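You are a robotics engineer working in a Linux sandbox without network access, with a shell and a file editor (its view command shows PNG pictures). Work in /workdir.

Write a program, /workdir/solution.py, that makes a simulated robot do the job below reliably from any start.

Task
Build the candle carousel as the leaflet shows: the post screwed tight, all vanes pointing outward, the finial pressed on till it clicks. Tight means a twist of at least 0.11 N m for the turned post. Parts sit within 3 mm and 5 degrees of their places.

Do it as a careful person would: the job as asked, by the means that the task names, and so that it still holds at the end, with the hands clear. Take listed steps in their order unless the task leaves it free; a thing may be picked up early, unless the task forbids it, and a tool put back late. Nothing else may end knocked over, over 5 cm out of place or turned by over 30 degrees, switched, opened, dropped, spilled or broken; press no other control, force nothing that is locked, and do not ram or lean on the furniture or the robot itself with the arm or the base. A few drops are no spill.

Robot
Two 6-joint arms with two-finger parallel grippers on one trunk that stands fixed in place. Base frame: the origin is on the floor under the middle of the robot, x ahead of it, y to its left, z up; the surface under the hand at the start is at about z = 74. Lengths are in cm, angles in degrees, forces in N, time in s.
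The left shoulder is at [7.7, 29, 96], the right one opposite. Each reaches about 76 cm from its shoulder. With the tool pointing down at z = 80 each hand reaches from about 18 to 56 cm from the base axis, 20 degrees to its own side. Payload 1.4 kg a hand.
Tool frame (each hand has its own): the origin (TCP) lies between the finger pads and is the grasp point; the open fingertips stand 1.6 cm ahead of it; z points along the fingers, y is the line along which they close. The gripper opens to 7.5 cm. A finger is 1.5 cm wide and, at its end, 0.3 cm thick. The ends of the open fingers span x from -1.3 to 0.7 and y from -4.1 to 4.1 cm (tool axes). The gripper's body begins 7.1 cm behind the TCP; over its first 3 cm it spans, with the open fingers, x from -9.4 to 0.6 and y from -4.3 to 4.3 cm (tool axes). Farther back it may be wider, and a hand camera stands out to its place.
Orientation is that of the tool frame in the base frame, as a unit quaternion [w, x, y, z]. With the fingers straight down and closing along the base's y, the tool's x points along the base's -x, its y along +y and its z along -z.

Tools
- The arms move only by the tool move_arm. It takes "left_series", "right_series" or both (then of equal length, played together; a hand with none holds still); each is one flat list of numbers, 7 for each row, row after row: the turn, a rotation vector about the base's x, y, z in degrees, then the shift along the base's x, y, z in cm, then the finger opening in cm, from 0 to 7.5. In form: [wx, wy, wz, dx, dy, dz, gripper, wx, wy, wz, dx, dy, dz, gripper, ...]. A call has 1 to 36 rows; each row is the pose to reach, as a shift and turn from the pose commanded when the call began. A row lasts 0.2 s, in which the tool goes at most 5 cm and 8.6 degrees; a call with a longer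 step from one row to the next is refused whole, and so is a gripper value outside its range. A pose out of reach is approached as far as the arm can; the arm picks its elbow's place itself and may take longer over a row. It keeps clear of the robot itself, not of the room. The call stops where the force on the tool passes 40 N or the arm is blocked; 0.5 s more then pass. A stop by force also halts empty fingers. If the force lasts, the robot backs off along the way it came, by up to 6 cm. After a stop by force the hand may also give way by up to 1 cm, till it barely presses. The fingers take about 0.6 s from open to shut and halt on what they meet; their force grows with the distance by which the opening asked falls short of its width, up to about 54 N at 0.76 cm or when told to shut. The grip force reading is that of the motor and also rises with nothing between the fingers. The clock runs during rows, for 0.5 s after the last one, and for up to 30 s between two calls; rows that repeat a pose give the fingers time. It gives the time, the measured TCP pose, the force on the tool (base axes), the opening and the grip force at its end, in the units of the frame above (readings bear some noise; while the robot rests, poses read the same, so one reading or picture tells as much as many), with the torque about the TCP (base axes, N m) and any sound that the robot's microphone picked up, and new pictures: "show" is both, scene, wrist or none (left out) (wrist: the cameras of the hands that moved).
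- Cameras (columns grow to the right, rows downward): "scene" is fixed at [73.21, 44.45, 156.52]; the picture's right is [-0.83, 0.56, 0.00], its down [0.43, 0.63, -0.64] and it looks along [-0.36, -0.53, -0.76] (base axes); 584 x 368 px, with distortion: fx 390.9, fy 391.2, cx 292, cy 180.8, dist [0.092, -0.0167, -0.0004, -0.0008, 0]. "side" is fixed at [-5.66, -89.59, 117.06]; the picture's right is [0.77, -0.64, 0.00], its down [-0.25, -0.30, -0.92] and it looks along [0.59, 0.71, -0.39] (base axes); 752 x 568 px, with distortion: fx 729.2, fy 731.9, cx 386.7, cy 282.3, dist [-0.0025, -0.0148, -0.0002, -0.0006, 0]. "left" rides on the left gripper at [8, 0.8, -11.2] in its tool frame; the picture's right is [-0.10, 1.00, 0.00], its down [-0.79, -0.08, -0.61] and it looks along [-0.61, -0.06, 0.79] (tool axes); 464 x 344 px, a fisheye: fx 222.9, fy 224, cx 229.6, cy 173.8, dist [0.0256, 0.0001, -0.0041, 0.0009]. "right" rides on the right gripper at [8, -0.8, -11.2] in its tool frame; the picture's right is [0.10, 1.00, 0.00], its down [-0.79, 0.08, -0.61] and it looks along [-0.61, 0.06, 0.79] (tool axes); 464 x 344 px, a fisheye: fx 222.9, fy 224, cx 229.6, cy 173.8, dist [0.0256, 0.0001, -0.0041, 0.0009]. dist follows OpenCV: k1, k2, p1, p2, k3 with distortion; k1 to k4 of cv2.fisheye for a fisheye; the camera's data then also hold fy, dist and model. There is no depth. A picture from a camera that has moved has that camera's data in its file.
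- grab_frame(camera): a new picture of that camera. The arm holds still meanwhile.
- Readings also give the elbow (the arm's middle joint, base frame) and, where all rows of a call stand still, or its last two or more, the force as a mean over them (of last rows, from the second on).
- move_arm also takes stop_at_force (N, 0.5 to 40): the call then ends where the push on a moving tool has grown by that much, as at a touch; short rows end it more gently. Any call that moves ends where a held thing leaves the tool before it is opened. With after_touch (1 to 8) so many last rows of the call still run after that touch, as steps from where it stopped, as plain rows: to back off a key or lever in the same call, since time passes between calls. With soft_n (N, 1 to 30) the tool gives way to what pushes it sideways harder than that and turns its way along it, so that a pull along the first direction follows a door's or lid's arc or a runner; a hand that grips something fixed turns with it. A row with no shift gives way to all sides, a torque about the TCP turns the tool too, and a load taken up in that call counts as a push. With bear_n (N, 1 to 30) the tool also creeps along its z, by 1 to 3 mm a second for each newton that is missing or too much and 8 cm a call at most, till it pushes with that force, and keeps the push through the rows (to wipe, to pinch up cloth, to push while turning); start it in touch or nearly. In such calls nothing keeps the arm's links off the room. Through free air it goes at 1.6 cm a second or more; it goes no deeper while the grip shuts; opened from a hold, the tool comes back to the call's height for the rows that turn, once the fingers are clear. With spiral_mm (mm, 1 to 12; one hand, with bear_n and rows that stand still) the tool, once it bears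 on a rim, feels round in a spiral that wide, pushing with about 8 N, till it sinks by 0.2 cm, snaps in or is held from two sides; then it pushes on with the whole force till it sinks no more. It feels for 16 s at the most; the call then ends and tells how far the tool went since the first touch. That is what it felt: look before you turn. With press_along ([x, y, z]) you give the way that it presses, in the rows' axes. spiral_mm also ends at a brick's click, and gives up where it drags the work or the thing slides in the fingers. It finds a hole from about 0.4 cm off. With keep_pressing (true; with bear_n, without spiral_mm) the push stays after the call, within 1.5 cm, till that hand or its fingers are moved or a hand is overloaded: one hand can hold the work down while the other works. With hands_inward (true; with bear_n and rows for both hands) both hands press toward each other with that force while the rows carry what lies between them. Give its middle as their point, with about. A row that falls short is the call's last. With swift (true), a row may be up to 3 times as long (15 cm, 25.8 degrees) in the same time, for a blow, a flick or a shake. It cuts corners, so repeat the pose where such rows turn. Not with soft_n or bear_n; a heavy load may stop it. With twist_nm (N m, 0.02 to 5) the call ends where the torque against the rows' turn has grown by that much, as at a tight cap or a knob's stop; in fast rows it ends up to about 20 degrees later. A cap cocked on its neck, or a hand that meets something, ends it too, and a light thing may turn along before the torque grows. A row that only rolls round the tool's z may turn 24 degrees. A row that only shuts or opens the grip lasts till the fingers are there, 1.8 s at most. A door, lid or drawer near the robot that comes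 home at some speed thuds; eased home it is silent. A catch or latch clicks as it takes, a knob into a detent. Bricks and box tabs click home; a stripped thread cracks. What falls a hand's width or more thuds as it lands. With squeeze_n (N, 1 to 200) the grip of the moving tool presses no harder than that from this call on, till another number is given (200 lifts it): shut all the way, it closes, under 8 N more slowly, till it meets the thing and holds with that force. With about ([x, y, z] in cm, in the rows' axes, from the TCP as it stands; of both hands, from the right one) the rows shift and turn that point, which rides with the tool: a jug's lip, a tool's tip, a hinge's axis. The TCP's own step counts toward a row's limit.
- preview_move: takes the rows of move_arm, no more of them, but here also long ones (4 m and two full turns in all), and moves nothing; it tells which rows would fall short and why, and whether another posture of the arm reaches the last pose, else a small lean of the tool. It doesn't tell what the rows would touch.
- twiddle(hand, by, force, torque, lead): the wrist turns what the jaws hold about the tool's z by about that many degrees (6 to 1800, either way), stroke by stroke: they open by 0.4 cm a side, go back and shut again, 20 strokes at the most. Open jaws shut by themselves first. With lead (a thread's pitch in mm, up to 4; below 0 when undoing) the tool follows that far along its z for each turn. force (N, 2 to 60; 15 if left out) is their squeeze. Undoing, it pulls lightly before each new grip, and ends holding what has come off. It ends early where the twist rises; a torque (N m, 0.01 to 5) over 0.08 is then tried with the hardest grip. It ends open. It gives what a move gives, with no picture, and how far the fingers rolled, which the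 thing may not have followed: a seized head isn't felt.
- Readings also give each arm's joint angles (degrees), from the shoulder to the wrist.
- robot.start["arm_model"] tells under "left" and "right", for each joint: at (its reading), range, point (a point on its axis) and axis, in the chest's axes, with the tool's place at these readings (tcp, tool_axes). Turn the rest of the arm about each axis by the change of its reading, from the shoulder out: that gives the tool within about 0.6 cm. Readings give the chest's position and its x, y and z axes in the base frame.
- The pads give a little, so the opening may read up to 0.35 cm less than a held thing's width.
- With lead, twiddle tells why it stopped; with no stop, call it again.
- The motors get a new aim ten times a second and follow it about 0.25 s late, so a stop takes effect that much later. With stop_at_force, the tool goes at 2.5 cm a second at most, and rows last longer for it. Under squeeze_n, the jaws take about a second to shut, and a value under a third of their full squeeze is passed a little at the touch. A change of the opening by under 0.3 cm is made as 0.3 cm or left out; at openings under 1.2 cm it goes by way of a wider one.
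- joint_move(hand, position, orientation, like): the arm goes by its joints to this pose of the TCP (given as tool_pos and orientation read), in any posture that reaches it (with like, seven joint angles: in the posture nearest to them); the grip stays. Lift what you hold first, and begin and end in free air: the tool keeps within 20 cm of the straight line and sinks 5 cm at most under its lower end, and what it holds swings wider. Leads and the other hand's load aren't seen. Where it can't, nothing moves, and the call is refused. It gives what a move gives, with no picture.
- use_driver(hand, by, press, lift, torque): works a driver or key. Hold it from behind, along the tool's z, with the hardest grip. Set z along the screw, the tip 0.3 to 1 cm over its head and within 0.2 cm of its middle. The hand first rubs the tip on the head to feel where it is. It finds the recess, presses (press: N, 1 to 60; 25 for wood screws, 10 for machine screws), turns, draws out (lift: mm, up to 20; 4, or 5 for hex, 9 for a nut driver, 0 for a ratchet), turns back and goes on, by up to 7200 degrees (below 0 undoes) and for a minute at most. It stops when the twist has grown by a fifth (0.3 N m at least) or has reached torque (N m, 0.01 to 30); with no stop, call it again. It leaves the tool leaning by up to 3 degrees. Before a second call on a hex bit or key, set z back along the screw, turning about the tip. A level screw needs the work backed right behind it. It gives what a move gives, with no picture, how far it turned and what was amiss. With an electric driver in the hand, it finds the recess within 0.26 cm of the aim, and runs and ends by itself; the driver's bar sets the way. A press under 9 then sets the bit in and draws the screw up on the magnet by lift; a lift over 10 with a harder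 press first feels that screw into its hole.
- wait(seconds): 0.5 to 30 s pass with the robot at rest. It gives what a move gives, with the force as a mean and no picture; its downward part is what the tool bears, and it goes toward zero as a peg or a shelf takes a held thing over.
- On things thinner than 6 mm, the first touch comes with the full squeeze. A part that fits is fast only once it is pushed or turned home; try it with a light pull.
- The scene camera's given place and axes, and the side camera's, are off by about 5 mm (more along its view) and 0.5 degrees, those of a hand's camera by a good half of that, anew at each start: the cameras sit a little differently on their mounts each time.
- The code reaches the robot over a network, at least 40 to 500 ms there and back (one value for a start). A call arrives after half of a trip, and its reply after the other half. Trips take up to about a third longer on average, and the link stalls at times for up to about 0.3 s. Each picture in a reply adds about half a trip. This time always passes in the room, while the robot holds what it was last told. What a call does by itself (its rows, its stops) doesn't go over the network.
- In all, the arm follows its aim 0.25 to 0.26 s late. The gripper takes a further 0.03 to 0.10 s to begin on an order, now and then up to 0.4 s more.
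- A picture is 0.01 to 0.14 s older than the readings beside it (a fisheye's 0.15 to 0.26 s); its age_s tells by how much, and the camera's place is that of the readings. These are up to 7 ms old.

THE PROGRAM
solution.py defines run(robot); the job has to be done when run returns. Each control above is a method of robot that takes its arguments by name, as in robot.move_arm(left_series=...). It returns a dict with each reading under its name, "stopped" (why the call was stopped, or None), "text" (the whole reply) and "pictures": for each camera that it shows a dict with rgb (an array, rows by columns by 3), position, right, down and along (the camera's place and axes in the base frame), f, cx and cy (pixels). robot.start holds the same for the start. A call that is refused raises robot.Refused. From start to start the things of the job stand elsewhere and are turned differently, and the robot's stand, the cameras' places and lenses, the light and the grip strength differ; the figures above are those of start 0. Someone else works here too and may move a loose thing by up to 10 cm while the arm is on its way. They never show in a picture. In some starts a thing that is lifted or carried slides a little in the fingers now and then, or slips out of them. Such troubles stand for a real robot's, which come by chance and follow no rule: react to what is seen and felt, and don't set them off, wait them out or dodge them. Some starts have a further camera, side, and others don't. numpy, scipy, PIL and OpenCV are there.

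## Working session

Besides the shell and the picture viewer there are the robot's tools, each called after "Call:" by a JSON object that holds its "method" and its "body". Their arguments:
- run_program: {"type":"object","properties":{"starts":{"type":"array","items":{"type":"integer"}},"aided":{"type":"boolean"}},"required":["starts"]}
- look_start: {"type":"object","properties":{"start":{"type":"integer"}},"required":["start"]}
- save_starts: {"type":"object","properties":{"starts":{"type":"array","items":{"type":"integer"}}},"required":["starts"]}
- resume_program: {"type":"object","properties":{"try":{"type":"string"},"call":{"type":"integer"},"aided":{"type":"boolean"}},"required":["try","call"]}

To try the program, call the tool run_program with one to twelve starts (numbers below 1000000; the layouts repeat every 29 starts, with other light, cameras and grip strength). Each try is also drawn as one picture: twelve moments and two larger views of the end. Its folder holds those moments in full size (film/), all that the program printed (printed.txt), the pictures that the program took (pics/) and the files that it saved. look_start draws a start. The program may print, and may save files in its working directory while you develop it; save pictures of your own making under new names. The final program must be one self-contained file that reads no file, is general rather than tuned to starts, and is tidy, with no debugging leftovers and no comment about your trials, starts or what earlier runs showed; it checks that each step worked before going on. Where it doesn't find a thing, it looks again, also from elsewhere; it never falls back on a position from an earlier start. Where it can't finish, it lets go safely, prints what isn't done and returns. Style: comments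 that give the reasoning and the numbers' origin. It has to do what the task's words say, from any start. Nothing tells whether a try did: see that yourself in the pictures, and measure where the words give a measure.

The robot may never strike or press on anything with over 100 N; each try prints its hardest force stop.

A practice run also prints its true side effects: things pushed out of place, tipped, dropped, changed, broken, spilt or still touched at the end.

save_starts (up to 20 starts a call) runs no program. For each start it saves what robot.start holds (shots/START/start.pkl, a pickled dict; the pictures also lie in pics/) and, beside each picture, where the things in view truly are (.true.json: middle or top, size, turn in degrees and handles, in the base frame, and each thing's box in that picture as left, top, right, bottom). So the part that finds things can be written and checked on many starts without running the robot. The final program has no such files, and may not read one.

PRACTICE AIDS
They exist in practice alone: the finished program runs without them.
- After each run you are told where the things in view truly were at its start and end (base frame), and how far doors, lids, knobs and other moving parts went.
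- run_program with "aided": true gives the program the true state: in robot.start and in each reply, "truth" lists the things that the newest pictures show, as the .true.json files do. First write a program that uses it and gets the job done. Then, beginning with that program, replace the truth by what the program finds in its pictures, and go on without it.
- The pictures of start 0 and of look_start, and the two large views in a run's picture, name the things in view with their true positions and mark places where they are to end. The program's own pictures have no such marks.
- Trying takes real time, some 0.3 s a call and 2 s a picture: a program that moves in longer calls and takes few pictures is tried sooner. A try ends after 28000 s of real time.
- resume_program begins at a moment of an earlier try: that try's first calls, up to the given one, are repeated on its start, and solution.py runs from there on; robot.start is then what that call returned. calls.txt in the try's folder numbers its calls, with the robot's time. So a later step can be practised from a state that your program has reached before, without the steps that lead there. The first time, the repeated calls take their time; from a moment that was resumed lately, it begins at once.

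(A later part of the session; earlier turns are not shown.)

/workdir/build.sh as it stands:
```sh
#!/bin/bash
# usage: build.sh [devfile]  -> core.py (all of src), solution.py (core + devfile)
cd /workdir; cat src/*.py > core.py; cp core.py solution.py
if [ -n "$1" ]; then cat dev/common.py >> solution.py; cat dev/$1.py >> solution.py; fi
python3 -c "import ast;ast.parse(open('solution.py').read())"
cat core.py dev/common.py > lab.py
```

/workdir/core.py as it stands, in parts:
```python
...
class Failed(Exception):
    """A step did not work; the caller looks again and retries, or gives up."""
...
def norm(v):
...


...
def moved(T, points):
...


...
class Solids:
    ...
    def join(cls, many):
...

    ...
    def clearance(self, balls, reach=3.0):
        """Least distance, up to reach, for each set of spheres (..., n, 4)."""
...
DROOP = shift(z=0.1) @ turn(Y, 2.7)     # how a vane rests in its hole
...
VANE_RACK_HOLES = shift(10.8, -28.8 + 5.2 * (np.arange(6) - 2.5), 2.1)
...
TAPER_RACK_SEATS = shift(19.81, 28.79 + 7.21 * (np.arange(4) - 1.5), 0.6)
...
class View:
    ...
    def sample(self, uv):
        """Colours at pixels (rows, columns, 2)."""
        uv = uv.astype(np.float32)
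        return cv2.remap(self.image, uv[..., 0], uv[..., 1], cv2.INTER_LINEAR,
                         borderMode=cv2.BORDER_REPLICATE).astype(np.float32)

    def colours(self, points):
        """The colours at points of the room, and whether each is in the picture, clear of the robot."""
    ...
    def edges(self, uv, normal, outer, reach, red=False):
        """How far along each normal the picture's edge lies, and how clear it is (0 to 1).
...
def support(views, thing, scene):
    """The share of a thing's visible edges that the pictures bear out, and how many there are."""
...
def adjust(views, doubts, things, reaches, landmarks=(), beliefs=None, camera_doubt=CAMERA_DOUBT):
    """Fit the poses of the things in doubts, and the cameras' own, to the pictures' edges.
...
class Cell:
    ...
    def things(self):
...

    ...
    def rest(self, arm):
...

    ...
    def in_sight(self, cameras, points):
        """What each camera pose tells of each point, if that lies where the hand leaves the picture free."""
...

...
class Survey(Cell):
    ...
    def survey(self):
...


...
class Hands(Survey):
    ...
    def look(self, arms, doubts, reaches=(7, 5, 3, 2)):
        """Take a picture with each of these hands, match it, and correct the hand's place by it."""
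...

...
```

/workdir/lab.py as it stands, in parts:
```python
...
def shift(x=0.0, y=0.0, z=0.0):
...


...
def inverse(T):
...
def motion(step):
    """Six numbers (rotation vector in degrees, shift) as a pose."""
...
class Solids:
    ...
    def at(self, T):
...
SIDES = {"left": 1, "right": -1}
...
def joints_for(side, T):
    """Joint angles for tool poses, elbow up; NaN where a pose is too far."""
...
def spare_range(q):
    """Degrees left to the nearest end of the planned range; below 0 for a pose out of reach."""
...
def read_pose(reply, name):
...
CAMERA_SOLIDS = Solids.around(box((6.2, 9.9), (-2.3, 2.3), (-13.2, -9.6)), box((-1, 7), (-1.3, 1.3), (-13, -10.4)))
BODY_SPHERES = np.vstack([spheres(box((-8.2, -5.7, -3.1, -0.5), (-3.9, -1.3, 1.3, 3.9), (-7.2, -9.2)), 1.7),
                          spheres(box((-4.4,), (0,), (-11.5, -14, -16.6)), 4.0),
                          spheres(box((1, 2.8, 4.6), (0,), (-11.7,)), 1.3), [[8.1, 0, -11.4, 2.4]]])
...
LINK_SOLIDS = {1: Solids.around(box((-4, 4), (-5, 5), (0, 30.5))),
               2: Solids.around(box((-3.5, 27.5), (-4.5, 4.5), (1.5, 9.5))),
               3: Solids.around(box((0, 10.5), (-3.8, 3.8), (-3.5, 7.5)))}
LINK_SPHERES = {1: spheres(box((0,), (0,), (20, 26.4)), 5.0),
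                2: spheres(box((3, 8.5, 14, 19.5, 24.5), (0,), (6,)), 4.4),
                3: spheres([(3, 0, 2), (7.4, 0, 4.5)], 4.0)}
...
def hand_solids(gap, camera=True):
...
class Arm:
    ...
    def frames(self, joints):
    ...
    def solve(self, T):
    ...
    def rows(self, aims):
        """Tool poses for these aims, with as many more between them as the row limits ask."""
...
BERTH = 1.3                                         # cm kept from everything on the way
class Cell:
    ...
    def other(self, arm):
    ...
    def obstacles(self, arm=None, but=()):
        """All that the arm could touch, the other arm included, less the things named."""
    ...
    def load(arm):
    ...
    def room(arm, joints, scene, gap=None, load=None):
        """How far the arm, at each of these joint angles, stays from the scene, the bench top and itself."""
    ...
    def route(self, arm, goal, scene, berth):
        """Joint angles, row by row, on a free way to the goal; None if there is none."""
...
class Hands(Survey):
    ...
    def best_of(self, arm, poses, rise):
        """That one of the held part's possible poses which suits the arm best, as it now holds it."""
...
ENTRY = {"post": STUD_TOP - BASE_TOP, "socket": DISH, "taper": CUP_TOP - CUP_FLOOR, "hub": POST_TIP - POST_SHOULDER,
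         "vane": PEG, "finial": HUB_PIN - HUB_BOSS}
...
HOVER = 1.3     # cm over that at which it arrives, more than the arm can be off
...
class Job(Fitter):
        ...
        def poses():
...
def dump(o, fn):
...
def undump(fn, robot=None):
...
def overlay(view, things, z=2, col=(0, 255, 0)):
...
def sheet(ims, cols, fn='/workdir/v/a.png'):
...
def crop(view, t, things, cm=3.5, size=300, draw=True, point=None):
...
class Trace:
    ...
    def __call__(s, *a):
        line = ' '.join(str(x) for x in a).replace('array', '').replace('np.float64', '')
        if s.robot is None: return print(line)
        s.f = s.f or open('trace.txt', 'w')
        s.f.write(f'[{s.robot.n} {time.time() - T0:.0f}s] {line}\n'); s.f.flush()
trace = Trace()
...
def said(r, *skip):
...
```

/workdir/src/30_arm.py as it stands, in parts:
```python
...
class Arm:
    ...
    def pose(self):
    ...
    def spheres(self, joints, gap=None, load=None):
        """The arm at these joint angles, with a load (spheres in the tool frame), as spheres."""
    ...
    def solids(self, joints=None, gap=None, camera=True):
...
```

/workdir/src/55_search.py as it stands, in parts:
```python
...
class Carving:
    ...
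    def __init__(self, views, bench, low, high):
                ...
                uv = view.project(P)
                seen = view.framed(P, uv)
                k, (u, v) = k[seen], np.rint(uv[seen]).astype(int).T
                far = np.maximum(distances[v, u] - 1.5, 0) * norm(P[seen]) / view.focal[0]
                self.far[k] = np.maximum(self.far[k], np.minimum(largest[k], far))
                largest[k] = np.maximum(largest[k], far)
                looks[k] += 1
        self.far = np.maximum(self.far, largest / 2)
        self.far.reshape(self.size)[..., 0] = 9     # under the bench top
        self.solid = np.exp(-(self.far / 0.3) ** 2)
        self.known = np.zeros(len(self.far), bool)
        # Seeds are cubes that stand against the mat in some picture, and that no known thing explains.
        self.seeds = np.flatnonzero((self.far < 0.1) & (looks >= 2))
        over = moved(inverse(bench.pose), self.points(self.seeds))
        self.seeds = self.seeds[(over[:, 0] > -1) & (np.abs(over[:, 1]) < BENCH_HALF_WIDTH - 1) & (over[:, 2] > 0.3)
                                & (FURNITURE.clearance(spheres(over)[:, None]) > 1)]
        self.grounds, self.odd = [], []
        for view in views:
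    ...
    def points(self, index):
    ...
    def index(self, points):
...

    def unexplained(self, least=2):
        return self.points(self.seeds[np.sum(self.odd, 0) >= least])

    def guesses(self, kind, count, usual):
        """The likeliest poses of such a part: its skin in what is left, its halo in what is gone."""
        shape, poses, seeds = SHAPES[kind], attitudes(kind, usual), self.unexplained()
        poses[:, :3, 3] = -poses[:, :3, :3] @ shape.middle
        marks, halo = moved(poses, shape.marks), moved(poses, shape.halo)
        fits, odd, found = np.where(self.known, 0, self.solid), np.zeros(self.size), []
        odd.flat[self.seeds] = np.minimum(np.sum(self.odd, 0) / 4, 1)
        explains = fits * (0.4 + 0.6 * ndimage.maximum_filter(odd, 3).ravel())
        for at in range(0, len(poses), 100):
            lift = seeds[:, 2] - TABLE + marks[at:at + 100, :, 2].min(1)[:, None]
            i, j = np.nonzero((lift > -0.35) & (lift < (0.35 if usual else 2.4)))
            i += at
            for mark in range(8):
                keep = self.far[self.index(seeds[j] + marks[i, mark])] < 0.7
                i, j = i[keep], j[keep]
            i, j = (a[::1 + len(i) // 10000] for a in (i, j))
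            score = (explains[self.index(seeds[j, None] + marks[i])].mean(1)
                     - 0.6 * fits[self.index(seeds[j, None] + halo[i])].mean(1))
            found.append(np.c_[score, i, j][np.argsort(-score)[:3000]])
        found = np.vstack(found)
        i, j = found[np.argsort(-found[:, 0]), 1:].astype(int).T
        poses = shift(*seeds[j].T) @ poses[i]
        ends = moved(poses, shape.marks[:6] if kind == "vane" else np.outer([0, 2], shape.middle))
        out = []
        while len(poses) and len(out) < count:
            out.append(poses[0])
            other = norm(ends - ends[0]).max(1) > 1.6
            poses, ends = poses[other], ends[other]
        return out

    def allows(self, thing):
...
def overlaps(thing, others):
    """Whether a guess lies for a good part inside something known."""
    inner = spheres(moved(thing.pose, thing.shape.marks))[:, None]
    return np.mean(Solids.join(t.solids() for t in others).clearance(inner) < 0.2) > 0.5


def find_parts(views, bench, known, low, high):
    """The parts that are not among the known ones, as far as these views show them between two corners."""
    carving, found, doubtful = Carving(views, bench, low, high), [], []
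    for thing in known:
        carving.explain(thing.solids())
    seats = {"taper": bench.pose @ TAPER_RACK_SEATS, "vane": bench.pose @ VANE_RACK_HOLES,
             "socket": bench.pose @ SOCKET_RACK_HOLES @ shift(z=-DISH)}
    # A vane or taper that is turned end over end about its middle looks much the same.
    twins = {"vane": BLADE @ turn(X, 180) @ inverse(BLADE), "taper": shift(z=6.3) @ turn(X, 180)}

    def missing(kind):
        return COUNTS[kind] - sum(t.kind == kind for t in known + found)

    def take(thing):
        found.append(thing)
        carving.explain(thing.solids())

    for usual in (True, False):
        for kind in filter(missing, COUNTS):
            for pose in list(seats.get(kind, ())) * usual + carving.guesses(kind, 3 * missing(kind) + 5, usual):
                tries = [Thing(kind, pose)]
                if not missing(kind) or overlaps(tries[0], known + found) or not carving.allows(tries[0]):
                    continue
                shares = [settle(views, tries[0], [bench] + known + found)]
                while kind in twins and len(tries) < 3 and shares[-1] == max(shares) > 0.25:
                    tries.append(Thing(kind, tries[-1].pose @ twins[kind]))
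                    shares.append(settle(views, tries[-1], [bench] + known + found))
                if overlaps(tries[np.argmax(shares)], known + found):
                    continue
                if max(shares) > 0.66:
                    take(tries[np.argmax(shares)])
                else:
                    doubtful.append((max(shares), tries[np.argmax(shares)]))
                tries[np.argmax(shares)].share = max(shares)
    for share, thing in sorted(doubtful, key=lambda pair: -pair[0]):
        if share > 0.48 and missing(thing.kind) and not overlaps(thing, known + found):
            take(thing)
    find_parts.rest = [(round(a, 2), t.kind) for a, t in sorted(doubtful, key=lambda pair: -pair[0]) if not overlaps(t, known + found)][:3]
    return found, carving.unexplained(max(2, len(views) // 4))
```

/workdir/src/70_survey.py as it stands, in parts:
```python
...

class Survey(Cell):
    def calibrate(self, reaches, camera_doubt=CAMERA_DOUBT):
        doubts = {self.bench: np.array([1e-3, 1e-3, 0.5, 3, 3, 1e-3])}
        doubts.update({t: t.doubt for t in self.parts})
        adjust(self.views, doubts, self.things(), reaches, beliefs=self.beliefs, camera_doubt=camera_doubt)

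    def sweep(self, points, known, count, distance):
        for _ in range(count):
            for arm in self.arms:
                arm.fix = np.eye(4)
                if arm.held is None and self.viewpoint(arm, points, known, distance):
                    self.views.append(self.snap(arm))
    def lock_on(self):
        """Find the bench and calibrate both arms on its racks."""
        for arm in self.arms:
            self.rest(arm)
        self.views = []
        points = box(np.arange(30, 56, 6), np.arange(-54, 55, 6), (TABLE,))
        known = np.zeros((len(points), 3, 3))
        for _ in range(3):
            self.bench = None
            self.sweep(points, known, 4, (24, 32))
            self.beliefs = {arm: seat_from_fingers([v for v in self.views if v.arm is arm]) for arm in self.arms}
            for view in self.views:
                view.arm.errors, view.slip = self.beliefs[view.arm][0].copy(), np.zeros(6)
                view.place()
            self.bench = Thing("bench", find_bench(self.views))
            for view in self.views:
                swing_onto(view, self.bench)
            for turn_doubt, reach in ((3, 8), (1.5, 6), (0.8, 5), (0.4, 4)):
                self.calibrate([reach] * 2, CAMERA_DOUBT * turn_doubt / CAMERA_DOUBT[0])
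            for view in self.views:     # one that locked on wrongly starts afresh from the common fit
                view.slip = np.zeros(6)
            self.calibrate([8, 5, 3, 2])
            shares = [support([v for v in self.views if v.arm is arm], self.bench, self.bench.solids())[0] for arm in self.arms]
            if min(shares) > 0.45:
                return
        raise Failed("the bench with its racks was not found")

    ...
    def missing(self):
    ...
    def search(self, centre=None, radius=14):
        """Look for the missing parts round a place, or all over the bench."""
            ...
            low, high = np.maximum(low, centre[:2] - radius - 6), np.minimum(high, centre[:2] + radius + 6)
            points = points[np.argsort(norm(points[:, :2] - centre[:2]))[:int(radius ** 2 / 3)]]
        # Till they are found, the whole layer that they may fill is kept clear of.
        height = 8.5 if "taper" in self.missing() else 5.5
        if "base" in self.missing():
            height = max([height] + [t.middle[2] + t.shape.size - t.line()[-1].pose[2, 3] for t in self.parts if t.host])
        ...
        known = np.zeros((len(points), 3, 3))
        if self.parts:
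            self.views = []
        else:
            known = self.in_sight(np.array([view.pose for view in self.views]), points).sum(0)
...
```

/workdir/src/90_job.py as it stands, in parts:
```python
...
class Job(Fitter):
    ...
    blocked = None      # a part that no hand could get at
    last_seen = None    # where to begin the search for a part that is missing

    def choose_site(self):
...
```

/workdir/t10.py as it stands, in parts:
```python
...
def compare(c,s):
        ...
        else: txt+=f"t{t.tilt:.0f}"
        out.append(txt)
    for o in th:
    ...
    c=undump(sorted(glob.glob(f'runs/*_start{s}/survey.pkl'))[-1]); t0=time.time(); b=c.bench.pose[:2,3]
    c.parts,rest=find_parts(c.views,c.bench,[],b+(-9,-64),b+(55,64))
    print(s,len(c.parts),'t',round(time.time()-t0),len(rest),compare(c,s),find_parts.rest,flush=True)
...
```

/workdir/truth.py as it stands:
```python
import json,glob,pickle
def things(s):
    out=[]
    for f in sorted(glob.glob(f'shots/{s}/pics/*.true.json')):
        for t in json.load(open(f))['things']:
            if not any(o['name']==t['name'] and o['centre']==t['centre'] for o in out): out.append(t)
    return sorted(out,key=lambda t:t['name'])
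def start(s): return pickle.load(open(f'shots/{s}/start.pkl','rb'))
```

```bash
cd /workdir && cat > t55.py <<'EOF'
from t10 import *
ims=[]
for s in map(int,sys.argv[1:]):
    c=undump(sorted(glob.glob(f'runs/*_start{s}/survey.pkl'))[-1])
    print(s,[ (v.arm.name[0],round(support([v],c.bench,c.bench.solids())[0],2)) for v in c.views])
    print('  slip',np.sqrt(np.mean([v.slip**2 for v in c.views],0)))
    r=[v for v in c.views if v.arm.name=='right']
    ims+=[overlay(v,c.things(),1) for v in r[4:7]]
sheet(ims,3)
EOF
OMP_NUM_THREADS=1 python t55.py 13 15 16 | sed 's/np.float64//g; s/[(),'"'"']//g'
```

```text
13 [l 0.89 r 0.82 l 0.86 r 0.73 l 0.8 r 0.83 l 0.77 r 0.82 l 0.77 r 0.52 l 0.8 r 0.47 l 0.7 r 0.0 l 0.95 r 0.74 l 0.74 r 0.88 l 0.78 r 0.86 l 0.68 r 0.84]
  slip [0.08 0.09 0.1  0.07 0.07 0.07]
15 [l 0.81 r 0.83 l 0.83 r 0.8 l 0.77 r 0.79 l 0.84 r 0.79 l 0.74 r 0.81 l 0.0 r 0.76 l 0.54 r 0.77 l 0.77 r 0.85 l 0.86 r 0.0 l 0.78 r 0.84 l 0.63 r 0.89]
  slip [0.07 0.08 0.09 0.06 0.05 0.08]
16 [l 0.92 r 0.83 l 0.87 r 0.74 l 0.93 r 0.79 l 0.92 r 0.8 l 0.79 r 0.79 l 0.01 r 0.0 l 0.87 r 0.91 l 0.9 r 0.7 l 0.89 r 0.81 l 0.67 r 0.85 l 0.69 r 0.95]
  slip [0.06 0.08 0.08 0.05 0.05 0.07]
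```

View /workdir/v/a.png

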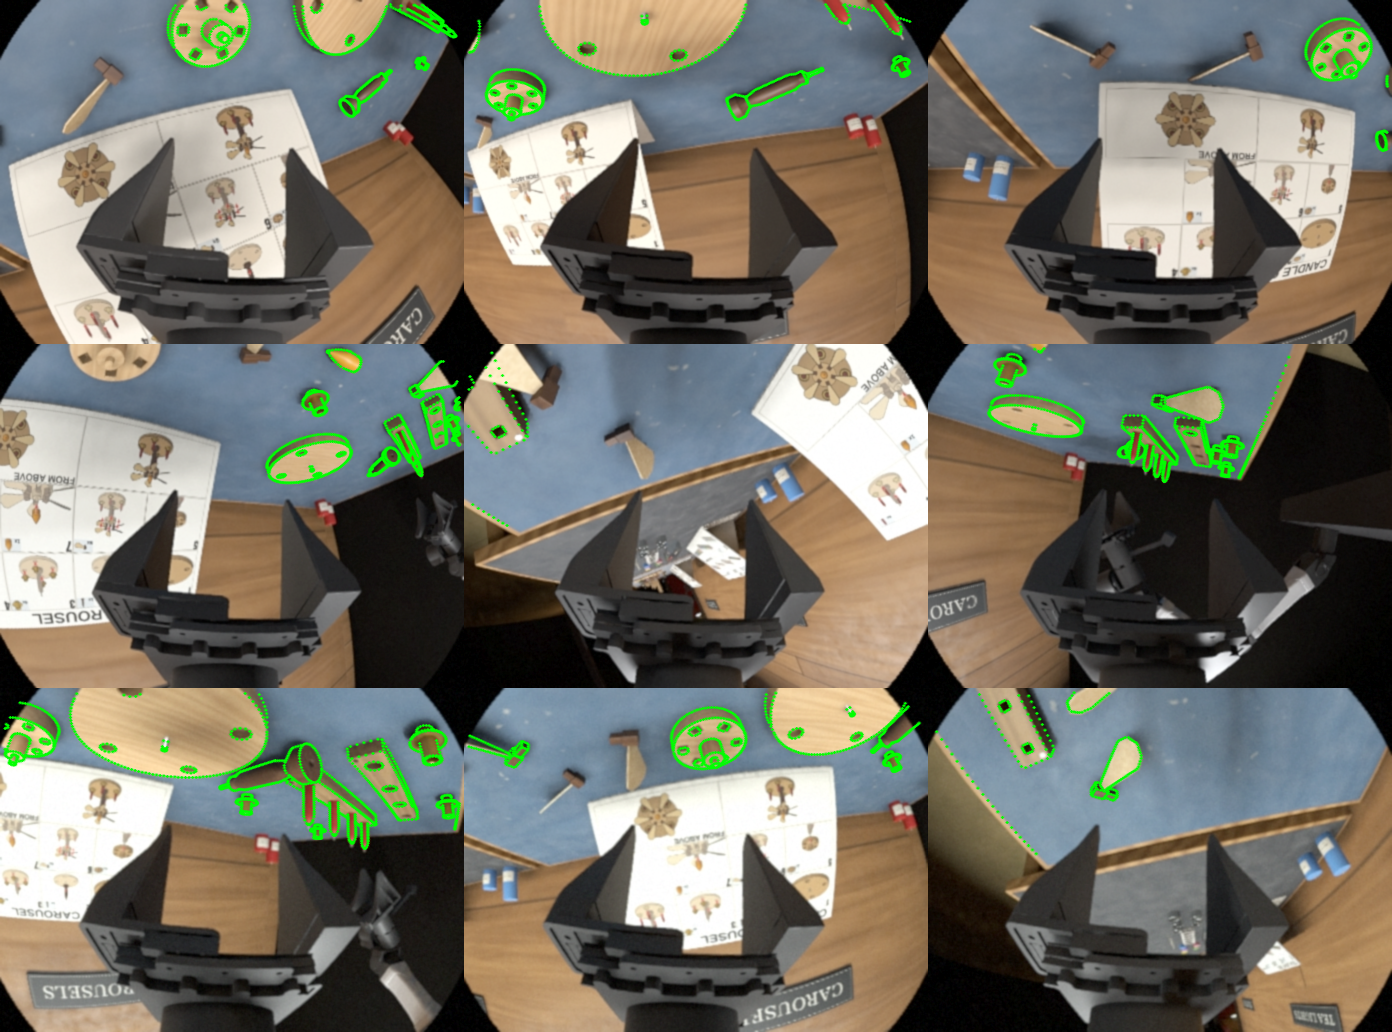

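```bash
cd /workdir && ./build.sh full; (OMP_NUM_THREADS=1 python t10.py 13 16 2 > v/o1.txt &  OMP_NUM_THREADS=1 python t10.py 15 6 10 > v/o2.txt; wait); cat v/o1.txt v/o2.txt | sed 's/np.float64//g; s/np.float32//g'
```

```text
13 17 t 21 1505 bas0.92 hub0.85 pos0.70t95 tap0.81 tap0.88 tap0.77 tap0.79 soc0.67 fin0.75t99 van0.73 van0.70 van0.79 van0.66 soc0.63 soc0.62 soc0.59 van0.51 MISSING wooden vane[40.2, -26.9, 76.4] [((0.38), 'vane'), ((0.35), 'socket'), ((0.34), 'socket')]
16 18 t 26 6269 bas0.92 hub0.81 pos0.68t95 tap0.86 tap0.91 tap0.85 tap0.91 soc0.74 soc0.73 soc0.70 fin0.81t99 van0.83 van0.81 van0.85 van0.71 van0.74 soc0.66 van0.61 [((0.38), 'socket'), ((0.37), 'vane'), ((0.35), 'vane')]
2 17 t 22 1933 bas0.90 hub0.82 tap0.83 tap0.81 tap0.84 tap0.82 soc0.67 soc0.71 soc0.71 fin0.84t102 van0.79 van0.84 van0.80 van0.83 van0.73 pos0.66t89 soc0.64 MISSING wooden vane[62.4, -47.6, 75.3] [((0.36), 'socket'), ((0.34), 'socket'), ((0.34), 'socket')]
15 18 t 22 1841 bas0.90 hub0.78 tap0.90 tap0.79 tap0.74 tap0.85 soc0.67 soc0.70 fin0.85t101 van0.78 van0.68 van0.86 van0.71 pos0.67t95 van0.78 soc0.66 soc0.66 van0.57 [((0.38), 'vane'), ((0.36), 'socket'), ((0.35), 'socket')]
6 18 t 16 6612 bas0.92 hub0.85 pos0.76t95 tap0.84 tap0.75 tap0.82 tap0.86 soc0.68 soc0.68 soc0.67 van0.81 van0.90 van0.74 van0.80 van0.70 van0.71 fin0.76t101 soc0.62 [((0.37), 'finial'), ((0.37), 'finial'), ((0.35), 'finial')]
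10 17 t 26 5035 bas0.91 hub0.86 pos0.72t95 tap0.84 tap0.82 tap0.84 tap0.86 soc0.70 soc0.69 fin0.77t102 van0.86 van0.77 van0.69 van0.90 van0.78 van0.66 soc0.62 MISSING brass candle socket[49.9, 13.7, 75.8] [((0.46), 'vane'), ((0.44), 'vane'), ((0.44), 'socket')]
```

```bash
cd /workdir && cat > t56.py <<'EOF'
from t10 import *
ims=[]
for a in sys.argv[1:]:
    s,x,y=a.split(','); s=int(s)
    c=undump(f'v/det{s}.pkl'); th=truth.things(s%29)
    off=np.mean([t['centre'] for t in th if 'taper' in t['name']],0)[:2]-c.bench.pose[:2,3]-(19.8,28.8)
    p=np.r_[np.array([float(x),float(y)])-off,75.5]
    vs=[v for v in c.views if v.colours(p[None])[1][0]]; vs.sort(key=lambda v:norm(v.pose[:3,3]-p)); print(s,[round(norm(v.pose[:3,3]-p)) for v in vs])
    row=[crop(v,c.bench,c.things(),6,230,'all',p) for v in vs[:6]]
    ims+=row+[row[0]*0]*(6-len(row))
sheet(ims,6)
EOF
OMP_NUM_THREADS=1 python t56.py 2,62.4,-47.6 13,40.2,-26.9 10,49.9,13.7
```

```text
2 [27, 40, 43, 51, 51, 52, 63, 67, 75, 78, 91, 93, 99, 101]
13 [28, 33, 41, 41, 42, 46, 51, 53, 53, 56, 69, 72, 87]
10 [28, 31, 31, 33, 35, 36, 37, 44, 49, 55, 58, 62, 68, 74, 77, 79, 81]
```

View /workdir/v/a.png

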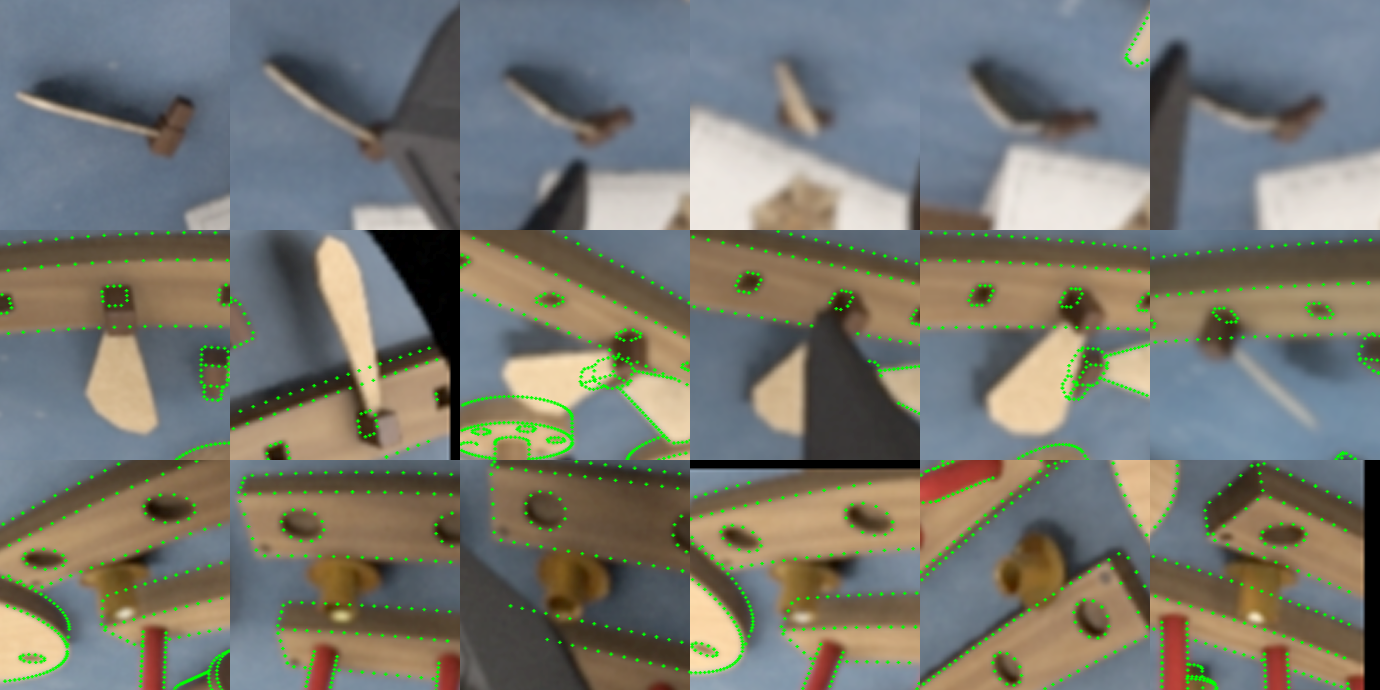

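```bash
cd /workdir && python - <<'EOF'
import re
def sub(fn,a,b,n=1):
    s=open(fn).read(); assert s.count(a)>=1,(fn,a); open(fn,'w').write(s.replace(a,b,n))
f='src/55_search.py'
sub(f,'''        self.far.reshape(self.size)[..., 0] = 9     # under the bench top
''','''        self.far.reshape(self.size)[axes[0] > bench.pose[0, 3] + 1.5, :, 0] = 9     # under the bench top
''')
sub(f,'''            i, j = np.nonzero((lift > -0.35) & (lift < (0.35 if usual else 2.4)))
''','''            sunk = 1.1 if kind == "post" and not usual else 0.35      # its foot may hang over the bench's edge
            i, j = np.nonzero((lift > -sunk) & (lift < (0.35 if usual else 2.4)))
''')
sub(f,'''    inner = spheres(moved(thing.pose, thing.shape.marks))[:, None]
    return np.mean(Solids.join(t.solids() for t in others).clearance(inner) < 0.2) > 0.5
''','''    gaps = Solids.join(t.solids() for t in others).clearance(spheres(moved(thing.pose, thing.shape.marks))[:, None])
    return np.mean(gaps < 0.2) > 0.45 or np.mean(gaps < 0.6) > 0.65
''')
sub(f,'''def find_parts(views, bench, known, low, high):
    """The parts that are not among the known ones, as far as these views show them between two corners."""''',
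'''def find_parts(views, bench, known, low, high, least):
    """The parts that are not among the known ones, as far as these views show them between two corners
    and bear out the least share of their edges. Also returns places where something more may be."""''')
sub(f,'''"vane": bench.pose @ VANE_RACK_HOLES,''','''"vane": bench.pose @ VANE_RACK_HOLES @ DROOP,''')
sub(f,'''                if not missing(kind) or overlaps(tries[0], known + found) or not carving.allows(tries[0]):''',
'''                if not missing(kind) or overlaps(tries[0], known + found) or not carving.allows(tries[0]):''')
sub(f,'''    for share, thing in sorted(doubtful, key=lambda pair: -pair[0]):
        if share > 0.48 and missing(thing.kind) and not overlaps(thing, known + found):
            take(thing)
    find_parts.rest = [(round(a, 2), t.kind) for a, t in sorted(doubtful, key=lambda pair: -pair[0]) if not overlaps(t, known + found)][:3]
    return found, carving.unexplained(max(2, len(views) // 4))
''','''    hints = []
    for share, thing in sorted(doubtful, key=lambda pair: -pair[0]):
        if missing(thing.kind) and not overlaps(thing, known + found):
            take(thing) if share > least else hints.append(thing)
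    return found, [t.middle for t in hints if missing(t.kind) and not overlaps(t, known + found)]
''')
sub(f,'''    def unexplained(self, least=2):
        return self.points(self.seeds[np.sum(self.odd, 0) >= least])
''','''    def unexplained(self):
        return self.points(self.seeds[np.sum(self.odd, 0) >= 2])
''')
f='src/70_survey.py'
s=open(f).read()
a=s.index('        if self.parts:\n            for view in self.views:\n                adjust([view]')
s=s[:a]+'''        return self.make_out(low, high, first)

    def make_out(self, low, high, first):
        """Find parts in the views. Those that show clearly serve as marks to place the cameras better
        for the rest. Returns places that are worth a closer look."""
        hints = []
        for least in (0.58, 0.54, 0.48):
            if first:
                self.calibrate([8, 5, 3, 2])
            for view in self.views * (not first):
                adjust([view], {}, self.things(), [5, 3, 2], self.things())
            if not self.missing():
                break
            found, hints = find_parts(self.views, self.bench, [t for t in self.parts if t.in_hand is None], low, high, least)
            for thing, seat in product(found, self.bench.pose @ TAPER_RACK_SEATS):
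                if thing.kind == "taper" and thing.tilt < 6 and norm(thing.middle - seat[:3, 3] - thing.shape.middle) < 0.6:
                    thing.pose = thing.anchor = seat    # the rack tells its place better than the pictures do
            self.parts += found
            trace("found", len(found), [(t.kind, np.round(t.middle, 1), round(t.tilt)) for t in found[:3]], "missing", self.missing(), np.round(hints[:3]).tolist())
        return hints

    def recover(self, centre=None):
        """Find whatever is missing: near where it was, then anywhere, then where something seemed to be."""
        places = [] if centre is None else [centre]
        for _ in range(6):
            if not self.missing():
                return
            if places:
                centre = places.pop(0)
                places = [place for place in places if norm(place - centre) > 8]
                self.search(centre)
            else:
                places = self.search()[:4]
        if self.missing():
            raise Failed("not found: " + ", ".join(self.missing()))

    def survey(self):
        self.parts = []
        self.lock_on()
        hints = self.search()
        self.last_seen = hints[0] if hints else None
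'''
s=s.replace('''        known = np.zeros((len(points), 3, 3))
        if self.parts:
            self.views = []
        else:
            known = self.in_sight(np.array([view.pose for view in self.views]), points).sum(0)
''','''        known, first = np.zeros((len(points), 3, 3)), not self.parts
        if first:
            known = self.in_sight(np.array([view.pose for view in self.views]), points).sum(0)
        else:
            self.views = []
''')
s=s.replace('''class Survey(Cell):
''','''class Survey(Cell):
    last_seen = None    # where to begin the search for a part that is missing

''')
open(f,'w').write(s)
sub('src/90_job.py','''    last_seen = None    # where to begin the search for a part that is missing
''','')
s=open('t10.py').read()
s=s[:s.index("    c.parts,rest=")]+'''    c.parts=[]
    for v in c.views: v.slip=np.zeros(6)
    c.calibrate([8,5,3,2])
    import lab; lab.trace.__class__.__call__=lambda *a:None
    h=c.make_out(b+(-9,-64),b+(55,64),True)
    print(s,len(c.parts),'t',round(time.time()-t0),compare(c,s),np.round(h[:3]).tolist() if c.missing() else '',flush=True)
    dump(c,f'v/det{s}.pkl')
'''
s=s.replace('''        out.append(txt)''','''        if '!' in txt or t.kind=='post' or getattr(t,'share',0)<.58: out.append(txt)''')
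open('t10.py','w').write(s)
EOF
./build.sh full; (OMP_NUM_THREADS=1 python t10.py 13 16 2 11 > v/o1.txt 2>&1 &  OMP_NUM_THREADS=1 python t10.py 15 6 10 7 > v/o2.txt 2>&1; wait); cat v/o1.txt v/o2.txt | sed 's/np.float64//g; s/np.float32//g'
```

```text
13 17 t 59 pos0.65t95 soc0.58 van0.49 MISSING wooden vane[40.2, -26.9, 76.4] [[37.0, -31.0, 75.0], [37.0, -30.0, 75.0], [49.0, 9.0, 76.0]]
16 18 t 56 pos0.66t95 
2 17 t 55 pos0.67t89 MISSING wooden vane[62.4, -47.6, 75.3] [[38.0, -23.0, 75.0], [35.0, -46.0, 77.0], [51.0, 1.0, 77.0]]
11 17 t 61 van0.53!d38.5t115/82 MISSING wooden vane[70.6, -54.3, 75.3] [[32.0, 24.0, 75.0], [33.0, 24.0, 75.0], [77.0, -7.0, 75.0]]
15 18 t 42 pos0.67t95 
6 18 t 17 pos0.68t94 
10 18 t 44 pos0.71t95 
7 18 t 31 pos0.65t95 
```

```bash
cd /workdir && sed -n 228,246p runs/031_start1/trace.txt | cut -c1-150; sed -n 255,262p runs/031_start8/trace.txt | cut -c1-150;  sed -n 438,445p runs/031_start8/trace.txt | cut -c1-150; sed -n 210,216p runs/031_start8/trace.txt | cut -c1-150; sed -n 566,600p runs/031_start8/trace.txt | cut -c1-150 | grep -v "^ *[\^~]*$" | head -24
```

```text
[452 877s] pick socket left 1 [28.2 21.5 75.6] 12
[454 879s] look socket 0.76 [-0.01  0.01  0.  ]
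[456 881s] look socket 0.76 [-0.01  0.04 -0.  ]
[462 886s] closed 0.9 1.86 [-0.65 -0.54 -0.16 -0.09  0.06 -0.05]
[464 889s] look socket 0.72 [0.03 0.03 0.04]
[464 889s] put socket [42.4 48.4 74. ] 0
[466 895s] look socket 0.69 [ 0.31 -0.04  0.14]
[468 898s] down [ 0.1  -0.06 -0.02 -0.12  0.12  0.04]
[472 901s] look socket 0.75 [ 0.1  -0.24 -0.  ]
[472 901s] pick socket left 3 [42.3 48.1 75.6] 24
[474 904s] look socket 0.78 [ 0.01 -0.03 -0.  ]
[476 905s] look socket 0.76 [-0.01  0.04 -0.  ]
[479 909s] closed 0.5 1.83 [ 0.14  0.02 -0.    0.1  -0.15 -0.05]
[481 911s] look socket 0.71 [0.05 0.17 0.  ]
[482 934s] FAILURE Failed('the left arm has no free way') reach < enter < fit < step < work
[485 969s] FAILURE Failed('the left arm has no free way') reach < enter < fit < step < work
[488 987s] put socket [42.4 48.4 74. ] 0
[490 990s] look socket 0.68 [ 0.11 -0.19  0.09]
[492 992s] down [ 0.14 -0.11  0.19  0.    0.06 -0.04]
[463 931s] pick socket left 3 [37.2 55.  75.6] 24
[465 935s] look socket 0.8 [ 0.    0.05 -0.  ]
[467 937s] look socket 0.82 [-0.05  0.    0.  ]
[470 940s] closed 0.7 1.86 [0.04 0.75 0.03 0.16 0.13 0.02]
[472 942s] look socket 0.79 [0.15 0.03 0.01]
[473 959s] FAILURE Failed('the left arm has no free way') reach < enter < fit < step < work
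[476 971s] put socket [37.2 53.7 74. ] 0
[478 973s] look socket 0.79 [ 0.05 -0.1   0.13]
[770 1437s] sink 3 [-0.16 -0.1   0.08  0.08  0.07  0.  ] [-7.3, -4.8, 1.2] 
[775 1442s] look hub 0.81 [-0.03  0.01 -0.01] post 0.85 [ 0.01  0.   -0.01] base 0.87 [0.01 0.01 0.  ] vane 0.76 [-0.03  0.07  0.03]
[775 1442s] left [-0.85  0.21  0.26  0.06 -0.03  0.03]
[775 1442s] STEP 775 cpu 129 fitted 11
[775 1444s] pick vane left 38 [ 35.8 -15.6  75.3] 41
[776 1464s] FAILURE Failed('the left arm has no free way') reach < pick < fetch < fit < step < work
[776 1464s] pick vane right 64 [ 36.  -27.4  75.3] 24
[778 1473s] look vane 0.8 [-0.01  0.    0.1 ]
[448 908s] look base 0.89 [-0.05 -0.09  0.  ] socket 0.68 [-0.04 -0.06  0.11]
[448 908s] left [ 0.85 -0.45  0.    0.03 -0.    0.11]
[448 908s] STEP 448 cpu 72 fitted 4
[448 909s] pick socket left 5 [37.2 55.  75.6] 34
[449 910s] OUT OF REACH [-61.44  40.56 108.25  32.99  55.73  88.59]
[450 911s] FAILURE Refused('row 1 steps farther than a row can; nothing moved') _answer < call < g < send < follow < travel < reach < pick < fetch < f
[450 911s] Traceback (most recent call last):
[990 1847s] FAILURE Blocked('no way was found to take the vane') choose < fetch < fit < step < work
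[1002 1873s] guessed taper 0.54 736 736
[1002 1880s] guessed taper 0.55 737 737
[1002 1880s] inspect [('base', (0.85)), ('hub', (0.75)), ('post', (0.81)), ('taper', (0.67)), ('taper', (0.79)), ('taper', (0.55)), ('taper', (0.78)),
[1002 1880s] STEP 1002 cpu 240 fitted 15
[1002 1880s] STEP 1002 cpu 240 fitted 15
[1002 1881s] FAILURE Blocked('no way was found to take the vane') choose < fetch < fit < step < work
[1010 1900s] FAILURE LinAlgError('SVD did not converge') _raise_linalgerror_svd_nonconvergence < svd < scipy.spatial.transform._rotation.Rotation.from
[1010 1900s] Traceback (most recent call last):
  File "solution.py", line 2401, in work
    while self.step():
  File "solution.py", line 2368, in step
    self.inspect()
  File "solution.py", line 2289, in inspect
    self.sweep(points, np.zeros((len(points), 3, 3)), 3, (18, 30))
  File "solution.py", line 1457, in sweep
    if arm.held is None and self.viewpoint(arm, points, known, distance):
  File "solution.py", line 1401, in viewpoint
    if self.travel(arm, joints):
  File "solution.py", line 1336, in travel
    self.follow(arm, path)
  File "solution.py", line 1238, in follow
    reply = self.send(arm, np.vstack([aims, aims[-1]]), **options)
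  File "solution.py", line 1205, in send
```

```bash
cd /workdir && cat > t57.py <<'EOF'
from lab import *
def show(c,arm,goal):
    scene=c.obstacles(arm); load=c.load(arm)
    ends=np.array([arm.joints,goal]); print(ends, 'other',c.other(arm).joints); print('room',c.room(arm,ends,scene,load=load))
    T=arm.frames(ends)[-1]
    for nm,way in (('up',lambda d:shift(z=d)@T[1]),('back',lambda d:T[1]@shift(z=-d))):
        q=arm.solve(np.array([way(d) for d in (0,1,2,3,4,6,9,12,15)])); ok=np.isfinite(q).all(1)
        print(nm,spare_range(q).round(),c.room(arm,q[ok],scene,load=load))
    for b in (BERTH,BERTH/3):
        t0=time.time(); p=c.route(arm,goal,scene,b); print(b,None if p is None else len(p),round(time.time()-t0,1))
for fn in ('031_start1/f482','031_start8/f473'):
    c=undump('runs/'+fn+'.pkl'); arm=[a for a in c.arms if a.held][0]; part=arm.held; rise=ENTRY[part.kind]+HOVER
    pl=c.places(part.kind); poses=np.array([h.pose@s for h,s in pl]); k=c.best_of(arm,poses,rise)
    T=poses[k]@shift(z=rise)@inverse(part.in_hand); print(fn,'site',c.site,T[:3,3],T[:3,2]); show(c,arm,arm.solve(T))
c=undump('runs/031_start8/f450.pkl')
for n,k,kw,r in c.log[-2:]: print(n,k,said(r),r['left_joint angles'])
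c=undump('runs/031_start11/f313.pkl')
for n,k,kw,r in c.log[-1:]: print(n,k,said(r),r['right_joint angles'],c.arms[1].read)
EOF
OMP_NUM_THREADS=1 python t57.py
```

```text
031_start1/f482 site [35.21  2.92 74.  ] [27.33  4.86 80.33] [ 0.12  0.4  -0.91]
[[-42.65  40.4  101.72  38.36  67.21  91.45]
 [ 62.89  47.74  88.83  62.73 105.81 -36.95]] other [-8.07 -4.97 94.96 72.08 89.74  0.02]
room [2.86 0.22]
up [19. 18. 16. 14. 13.  9.  3. -2. -9.] [ 0.22 -0.29  0.44  1.18  1.27  1.52  3.    3.    3.  ]
back [ 19.  17.  15.  13.  11.   6.  -1.  -9. -18.] [ 0.22 -0.1   0.81  0.9   0.78  0.78  3.    3.    3.  ]
1.3 None 5.8
0.43333333333333335 None 6.8
031_start8/f473 site [41.25  7.24 74.  ] [48.11  5.55 80.3 ] [-0.16 -0.37 -0.92]
[[-54.98  36.74 107.44  33.66  65.93  95.64]
 [ 17.59  59.56  64.09  59.28  66.24  88.54]] other [-8.05 -4.85 94.89 72.11 89.9  -0.06]
room [2.84 0.25]
up [21. 21. 20. 18. 16. 13.  7. -0. -9.] [ 0.25 -0.47  0.27  1.    1.61  2.58  3.    3.    3.  ]
back [ 21.  21.  19.  17.  15.  11.   4.  -4. -16.] [ 0.25 -0.3   0.61  1.52  3.    3.    3.    3.    3.  ]
1.3 35 3.6
0.43333333333333335 None 4.3
449 move_arm left hand out of reach, approached as far as the arm can: row 3 (row 3: the arm would meet the other arm; short by 0.7 cm and 1.0 degrees) [55.7, 35.6, 0.0, 81.0, 57.3, 130.4, 99.0]
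450 joint_move  [55.6, 35.7, 0.0, 81.0, 57.3, 130.5, 98.9]
313 move_arm right hand out of reach, approached as far as the arm can: row 27 (row 27: the arm would meet the other arm; short by 0.4 cm and 1.0 degrees) [50.5, 14.5, 0.0, 103.2, 48.4, 153.1, 102.0] [ 50.51  14.57 103.16  48.44 153.09 101.95]
```

```bash
cd /workdir && cat > t58.py <<'EOF'
from lab import *
def nominal(c):
    for a in c.arms: a.errors=np.zeros(30); a.fix=np.eye(4)
def gap(c,arm,q,qo):
    o=c.other(arm); balls=arm.spheres(q); F=o.frames(qo)
    named={'fingers':hand_solids(o.gap,False).at(F[-1]),'cam':CAMERA_SOLIDS.at(F[-1]),**{f'link{k}':s.at(F[k]) for k,s in LINK_SOLIDS.items()}}
    out=[]
    for n,s in named.items():
        d=s.clearance(balls[:,None],20); k=np.argmin(d); out.append(f'{n} {d[k]:.1f}@{k-len(balls)}')
    return ' '.join(out)
for fn,i,row in (('031_start8/f450',-2,3),('031_start11/f313',-1,27)):
    c=undump('runs/'+fn+'.pkl'); nominal(c); n,k,kw,r=c.log[i]; h=[x for x in SIDES if x+'_series' in kw][0]; arm=c.arms[h=='right']; o=c.other(arm)
    prev=[x for x in c.log[:len(c.log)+i] if x[1]=='move_arm'][-1][3]
    T0=read_pose(prev,h); rows=np.reshape(kw[h+'_series'],(-1,7)); print(fn,len(rows),'other',o.read)
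    for j in range(max(0,row-3),min(len(rows),row+2)):
        T=motion(np.r_[rows[j,:3],0,0,0])@T0; T[:3,3]=T0[:3,3]+rows[j,3:6]; q=joints_for(arm.side,T); print(j+1,q.round(),gap(c,arm,q,o.read))
print(len(BODY_SPHERES),[len(v) for v in LINK_SPHERES.values()])
EOF
OMP_NUM_THREADS=1 python t58.py; grep -h "OUT OF" runs/0[23]*/trace.txt | wc -l
```

```text
031_start8/f450 36 other [ 18.64  53.09  78.3   27.25  30.76 -64.02]
1 [ 56.  42.  82.  57. 131.  99.] fingers 3.0@-55 cam 8.0@-63 link1 4.0@-2 link2 2.0@-1 link3 5.0@-2
2 [ 56.  38.  82.  57. 131.  99.] fingers 3.0@-48 cam 9.0@-110 link1 4.0@-2 link2 2.0@-1 link3 4.0@-1
3 [ 56.  35.  82.  57. 131.  99.] fingers 4.0@-63 cam 9.0@-110 link1 2.0@-1 link2 3.0@-1 link3 5.0@-23
4 [ 56.  30.  83.  57. 131.  99.] fingers 5.0@-110 cam 9.0@-110 link1 3.0@-1 link2 4.0@-1 link3 6.0@-24
5 [ 56.  25.  83.  57. 131.  99.] fingers 5.0@-110 cam 10.0@-108 link1 4.0@-10 link2 5.0@-1 link3 6.0@-24
031_start11/f313 36 other [ 33.96  62.89  53.48  22.22  41.14 -62.38]
25 [ 47.  12. 107.  41. 151.  94.] fingers 0.0@-168 cam 9.0@-168 link1 5.0@-1 link2 3.0@-119 link3 4.0@-119
26 [ 49.  11. 108.  40. 152.  97.] fingers 1.0@-170 cam 9.0@-168 link1 3.0@-1 link2 3.0@-127 link3 3.0@-111
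27 [ 52.  11. 110.  39. 154. 100.] fingers 2.0@-172 cam 9.0@-168 link1 2.0@-1 link2 2.0@-111 link3 3.0@-119
28 [ 54.  10. 111.  37. 156. 104.] fingers 3.0@-172 cam 10.0@-170 link1 3.0@-1 link2 2.0@-119 link3 3.0@-127
29 [ 56.  16. 111.  37. 157. 105.] fingers 2.0@-172 cam 7.0@-170 link1 1.0@-1 link2 1.0@-111 link3 3.0@-169
39 [2, 5, 2]
4
```

```bash
cd /workdir && grep -n -A22 "def clearance" src/10_geometry.py; grep -n -A8 "def grown" src/10_geometry.py; cat > t59.py <<'EOF'
from lab import *
c=undump('runs/031_start11/f361.pkl'); k0=0
for n,k,kw,r in c.log:
    if n>=310 and (k=='joint_move' or 'right_series' in kw):
        rows=np.reshape(kw.get('right_series',np.zeros(7)),(-1,7)); T=read_pose(r,'right')
        print(n,k,len(rows),'implied start',T[:3,3]-rows[-1,3:6],'end',T[:3,3],r['stopped'],said(r)[:90])
        k0+=1
        if k0>9: break
EOF
OMP_NUM_THREADS=1 python t59.py; sed -n 310,318p runs/031_start11/calls.txt | cut -c1-150
```

```text
147:    def clearance(self, balls, reach=3.0):
148-        """Least distance, up to reach, for each set of spheres (..., n, 4)."""
149-        flat = balls.reshape(-1, 4)
150-        out = np.full(len(flat), reach)
151-        for at in range(0, len(flat), 4000):
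152-            part = flat[at:at + 4000]
153-            i, j = np.nonzero(cdist(part[:, :3], self.balls[:, :3]) < part[:, 3:] + self.balls[:, 3] + reach)
154-            planes = self.planes[j]
155-            depth = ((planes[..., :3] @ part[i, :3, None])[..., 0] - planes[..., 3]).max(1)
156-            np.minimum.at(out, at + i, depth - part[i, 3])
157-        return out.reshape(balls.shape[:-1]).min(-1)
158-
159-    def hide(self, points, eye):
160-        """Which points have a solid between them and the eye."""
161-        to_ball, to_point = self.balls[:, :3] - eye, points - eye
162-        along = unit(to_point) @ to_ball.T
163-        i, j = np.nonzero(((to_ball ** 2).sum(1) - np.maximum(along, 0) ** 2 < self.balls[:, 3] ** 2)
164-                          & (along - self.balls[:, 3] < norm(to_point)[:, None]))
165-        planes = self.planes[j]
166-        a = (planes[..., :3] @ points[i, :, None])[..., 0] - planes[..., 3] + 0.03
167-        b = (self.planes[..., :3] @ eye - self.planes[..., 3] + 0.03)[j]
168-        cut = a / np.where(a == b, 1e-9, a - b)
169-        enters = np.where(a > 0, np.where(b > 0, 2, cut), 0).max(1)
144:    def grown(self, by):
145-        return Solids(self.planes + [0, 0, 0, by], self.balls + [0, 0, 0, 2 * by])
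146-
147-    def clearance(self, balls, reach=3.0):
148-        """Least distance, up to reach, for each set of spheres (..., n, 4)."""
149-        flat = balls.reshape(-1, 4)
150-        out = np.full(len(flat), reach)
151-        for at in range(0, len(flat), 4000):
152-            part = flat[at:at + 4000]
313 move_arm 36 implied start [ 36.94 -59.32 104.55] end [40.42 -8.49 97.46] None right hand out of reach, approached as far as the arm can: row 27 (row 27: the arm would m
316 move_arm 25 implied start [39.93 -8.55 98.7 ] end [ 46.85 -15.41  90.51] None 
320 move_arm 22 implied start [ 47.71 -14.95  89.91] end [ 31.22 -55.95  88.12] None 
324 move_arm 31 implied start [ 30.84 -56.52  89.15] end [41.28 -2.61 92.76] None 
328 move_arm 16 implied start [41.36 -2.18 93.96] end [35.63 19.64 87.82] None 
332 move_arm 33 implied start [35.62 18.68 85.51] end [ 24.04 -62.65  89.59] None 
336 move_arm 14 implied start [ 24.52 -63.    89.71] end [ 31.03 -35.83  89.93] None 
340 move_arm 26 implied start [ 29.88 -35.55  90.23] end [ 40.72 -10.64  87.38] None 
344 move_arm 12 implied start [ 40.66 -10.69  87.58] end [48.02  1.53 85.31] None 
348 move_arm 28 implied start [48.91  2.36 86.11] end [ 61.3  -16.21  84.69] None 
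310 776.8 s grab_frame
311 787.7 s move_arm
312 787.8 s grab_frame
313 794.8 s move_arm
314 802.2 s move_arm
315 802.2 s grab_frame
316 808.0 s move_arm
317 808.1 s grab_frame
318 811.6 s move_arm
```

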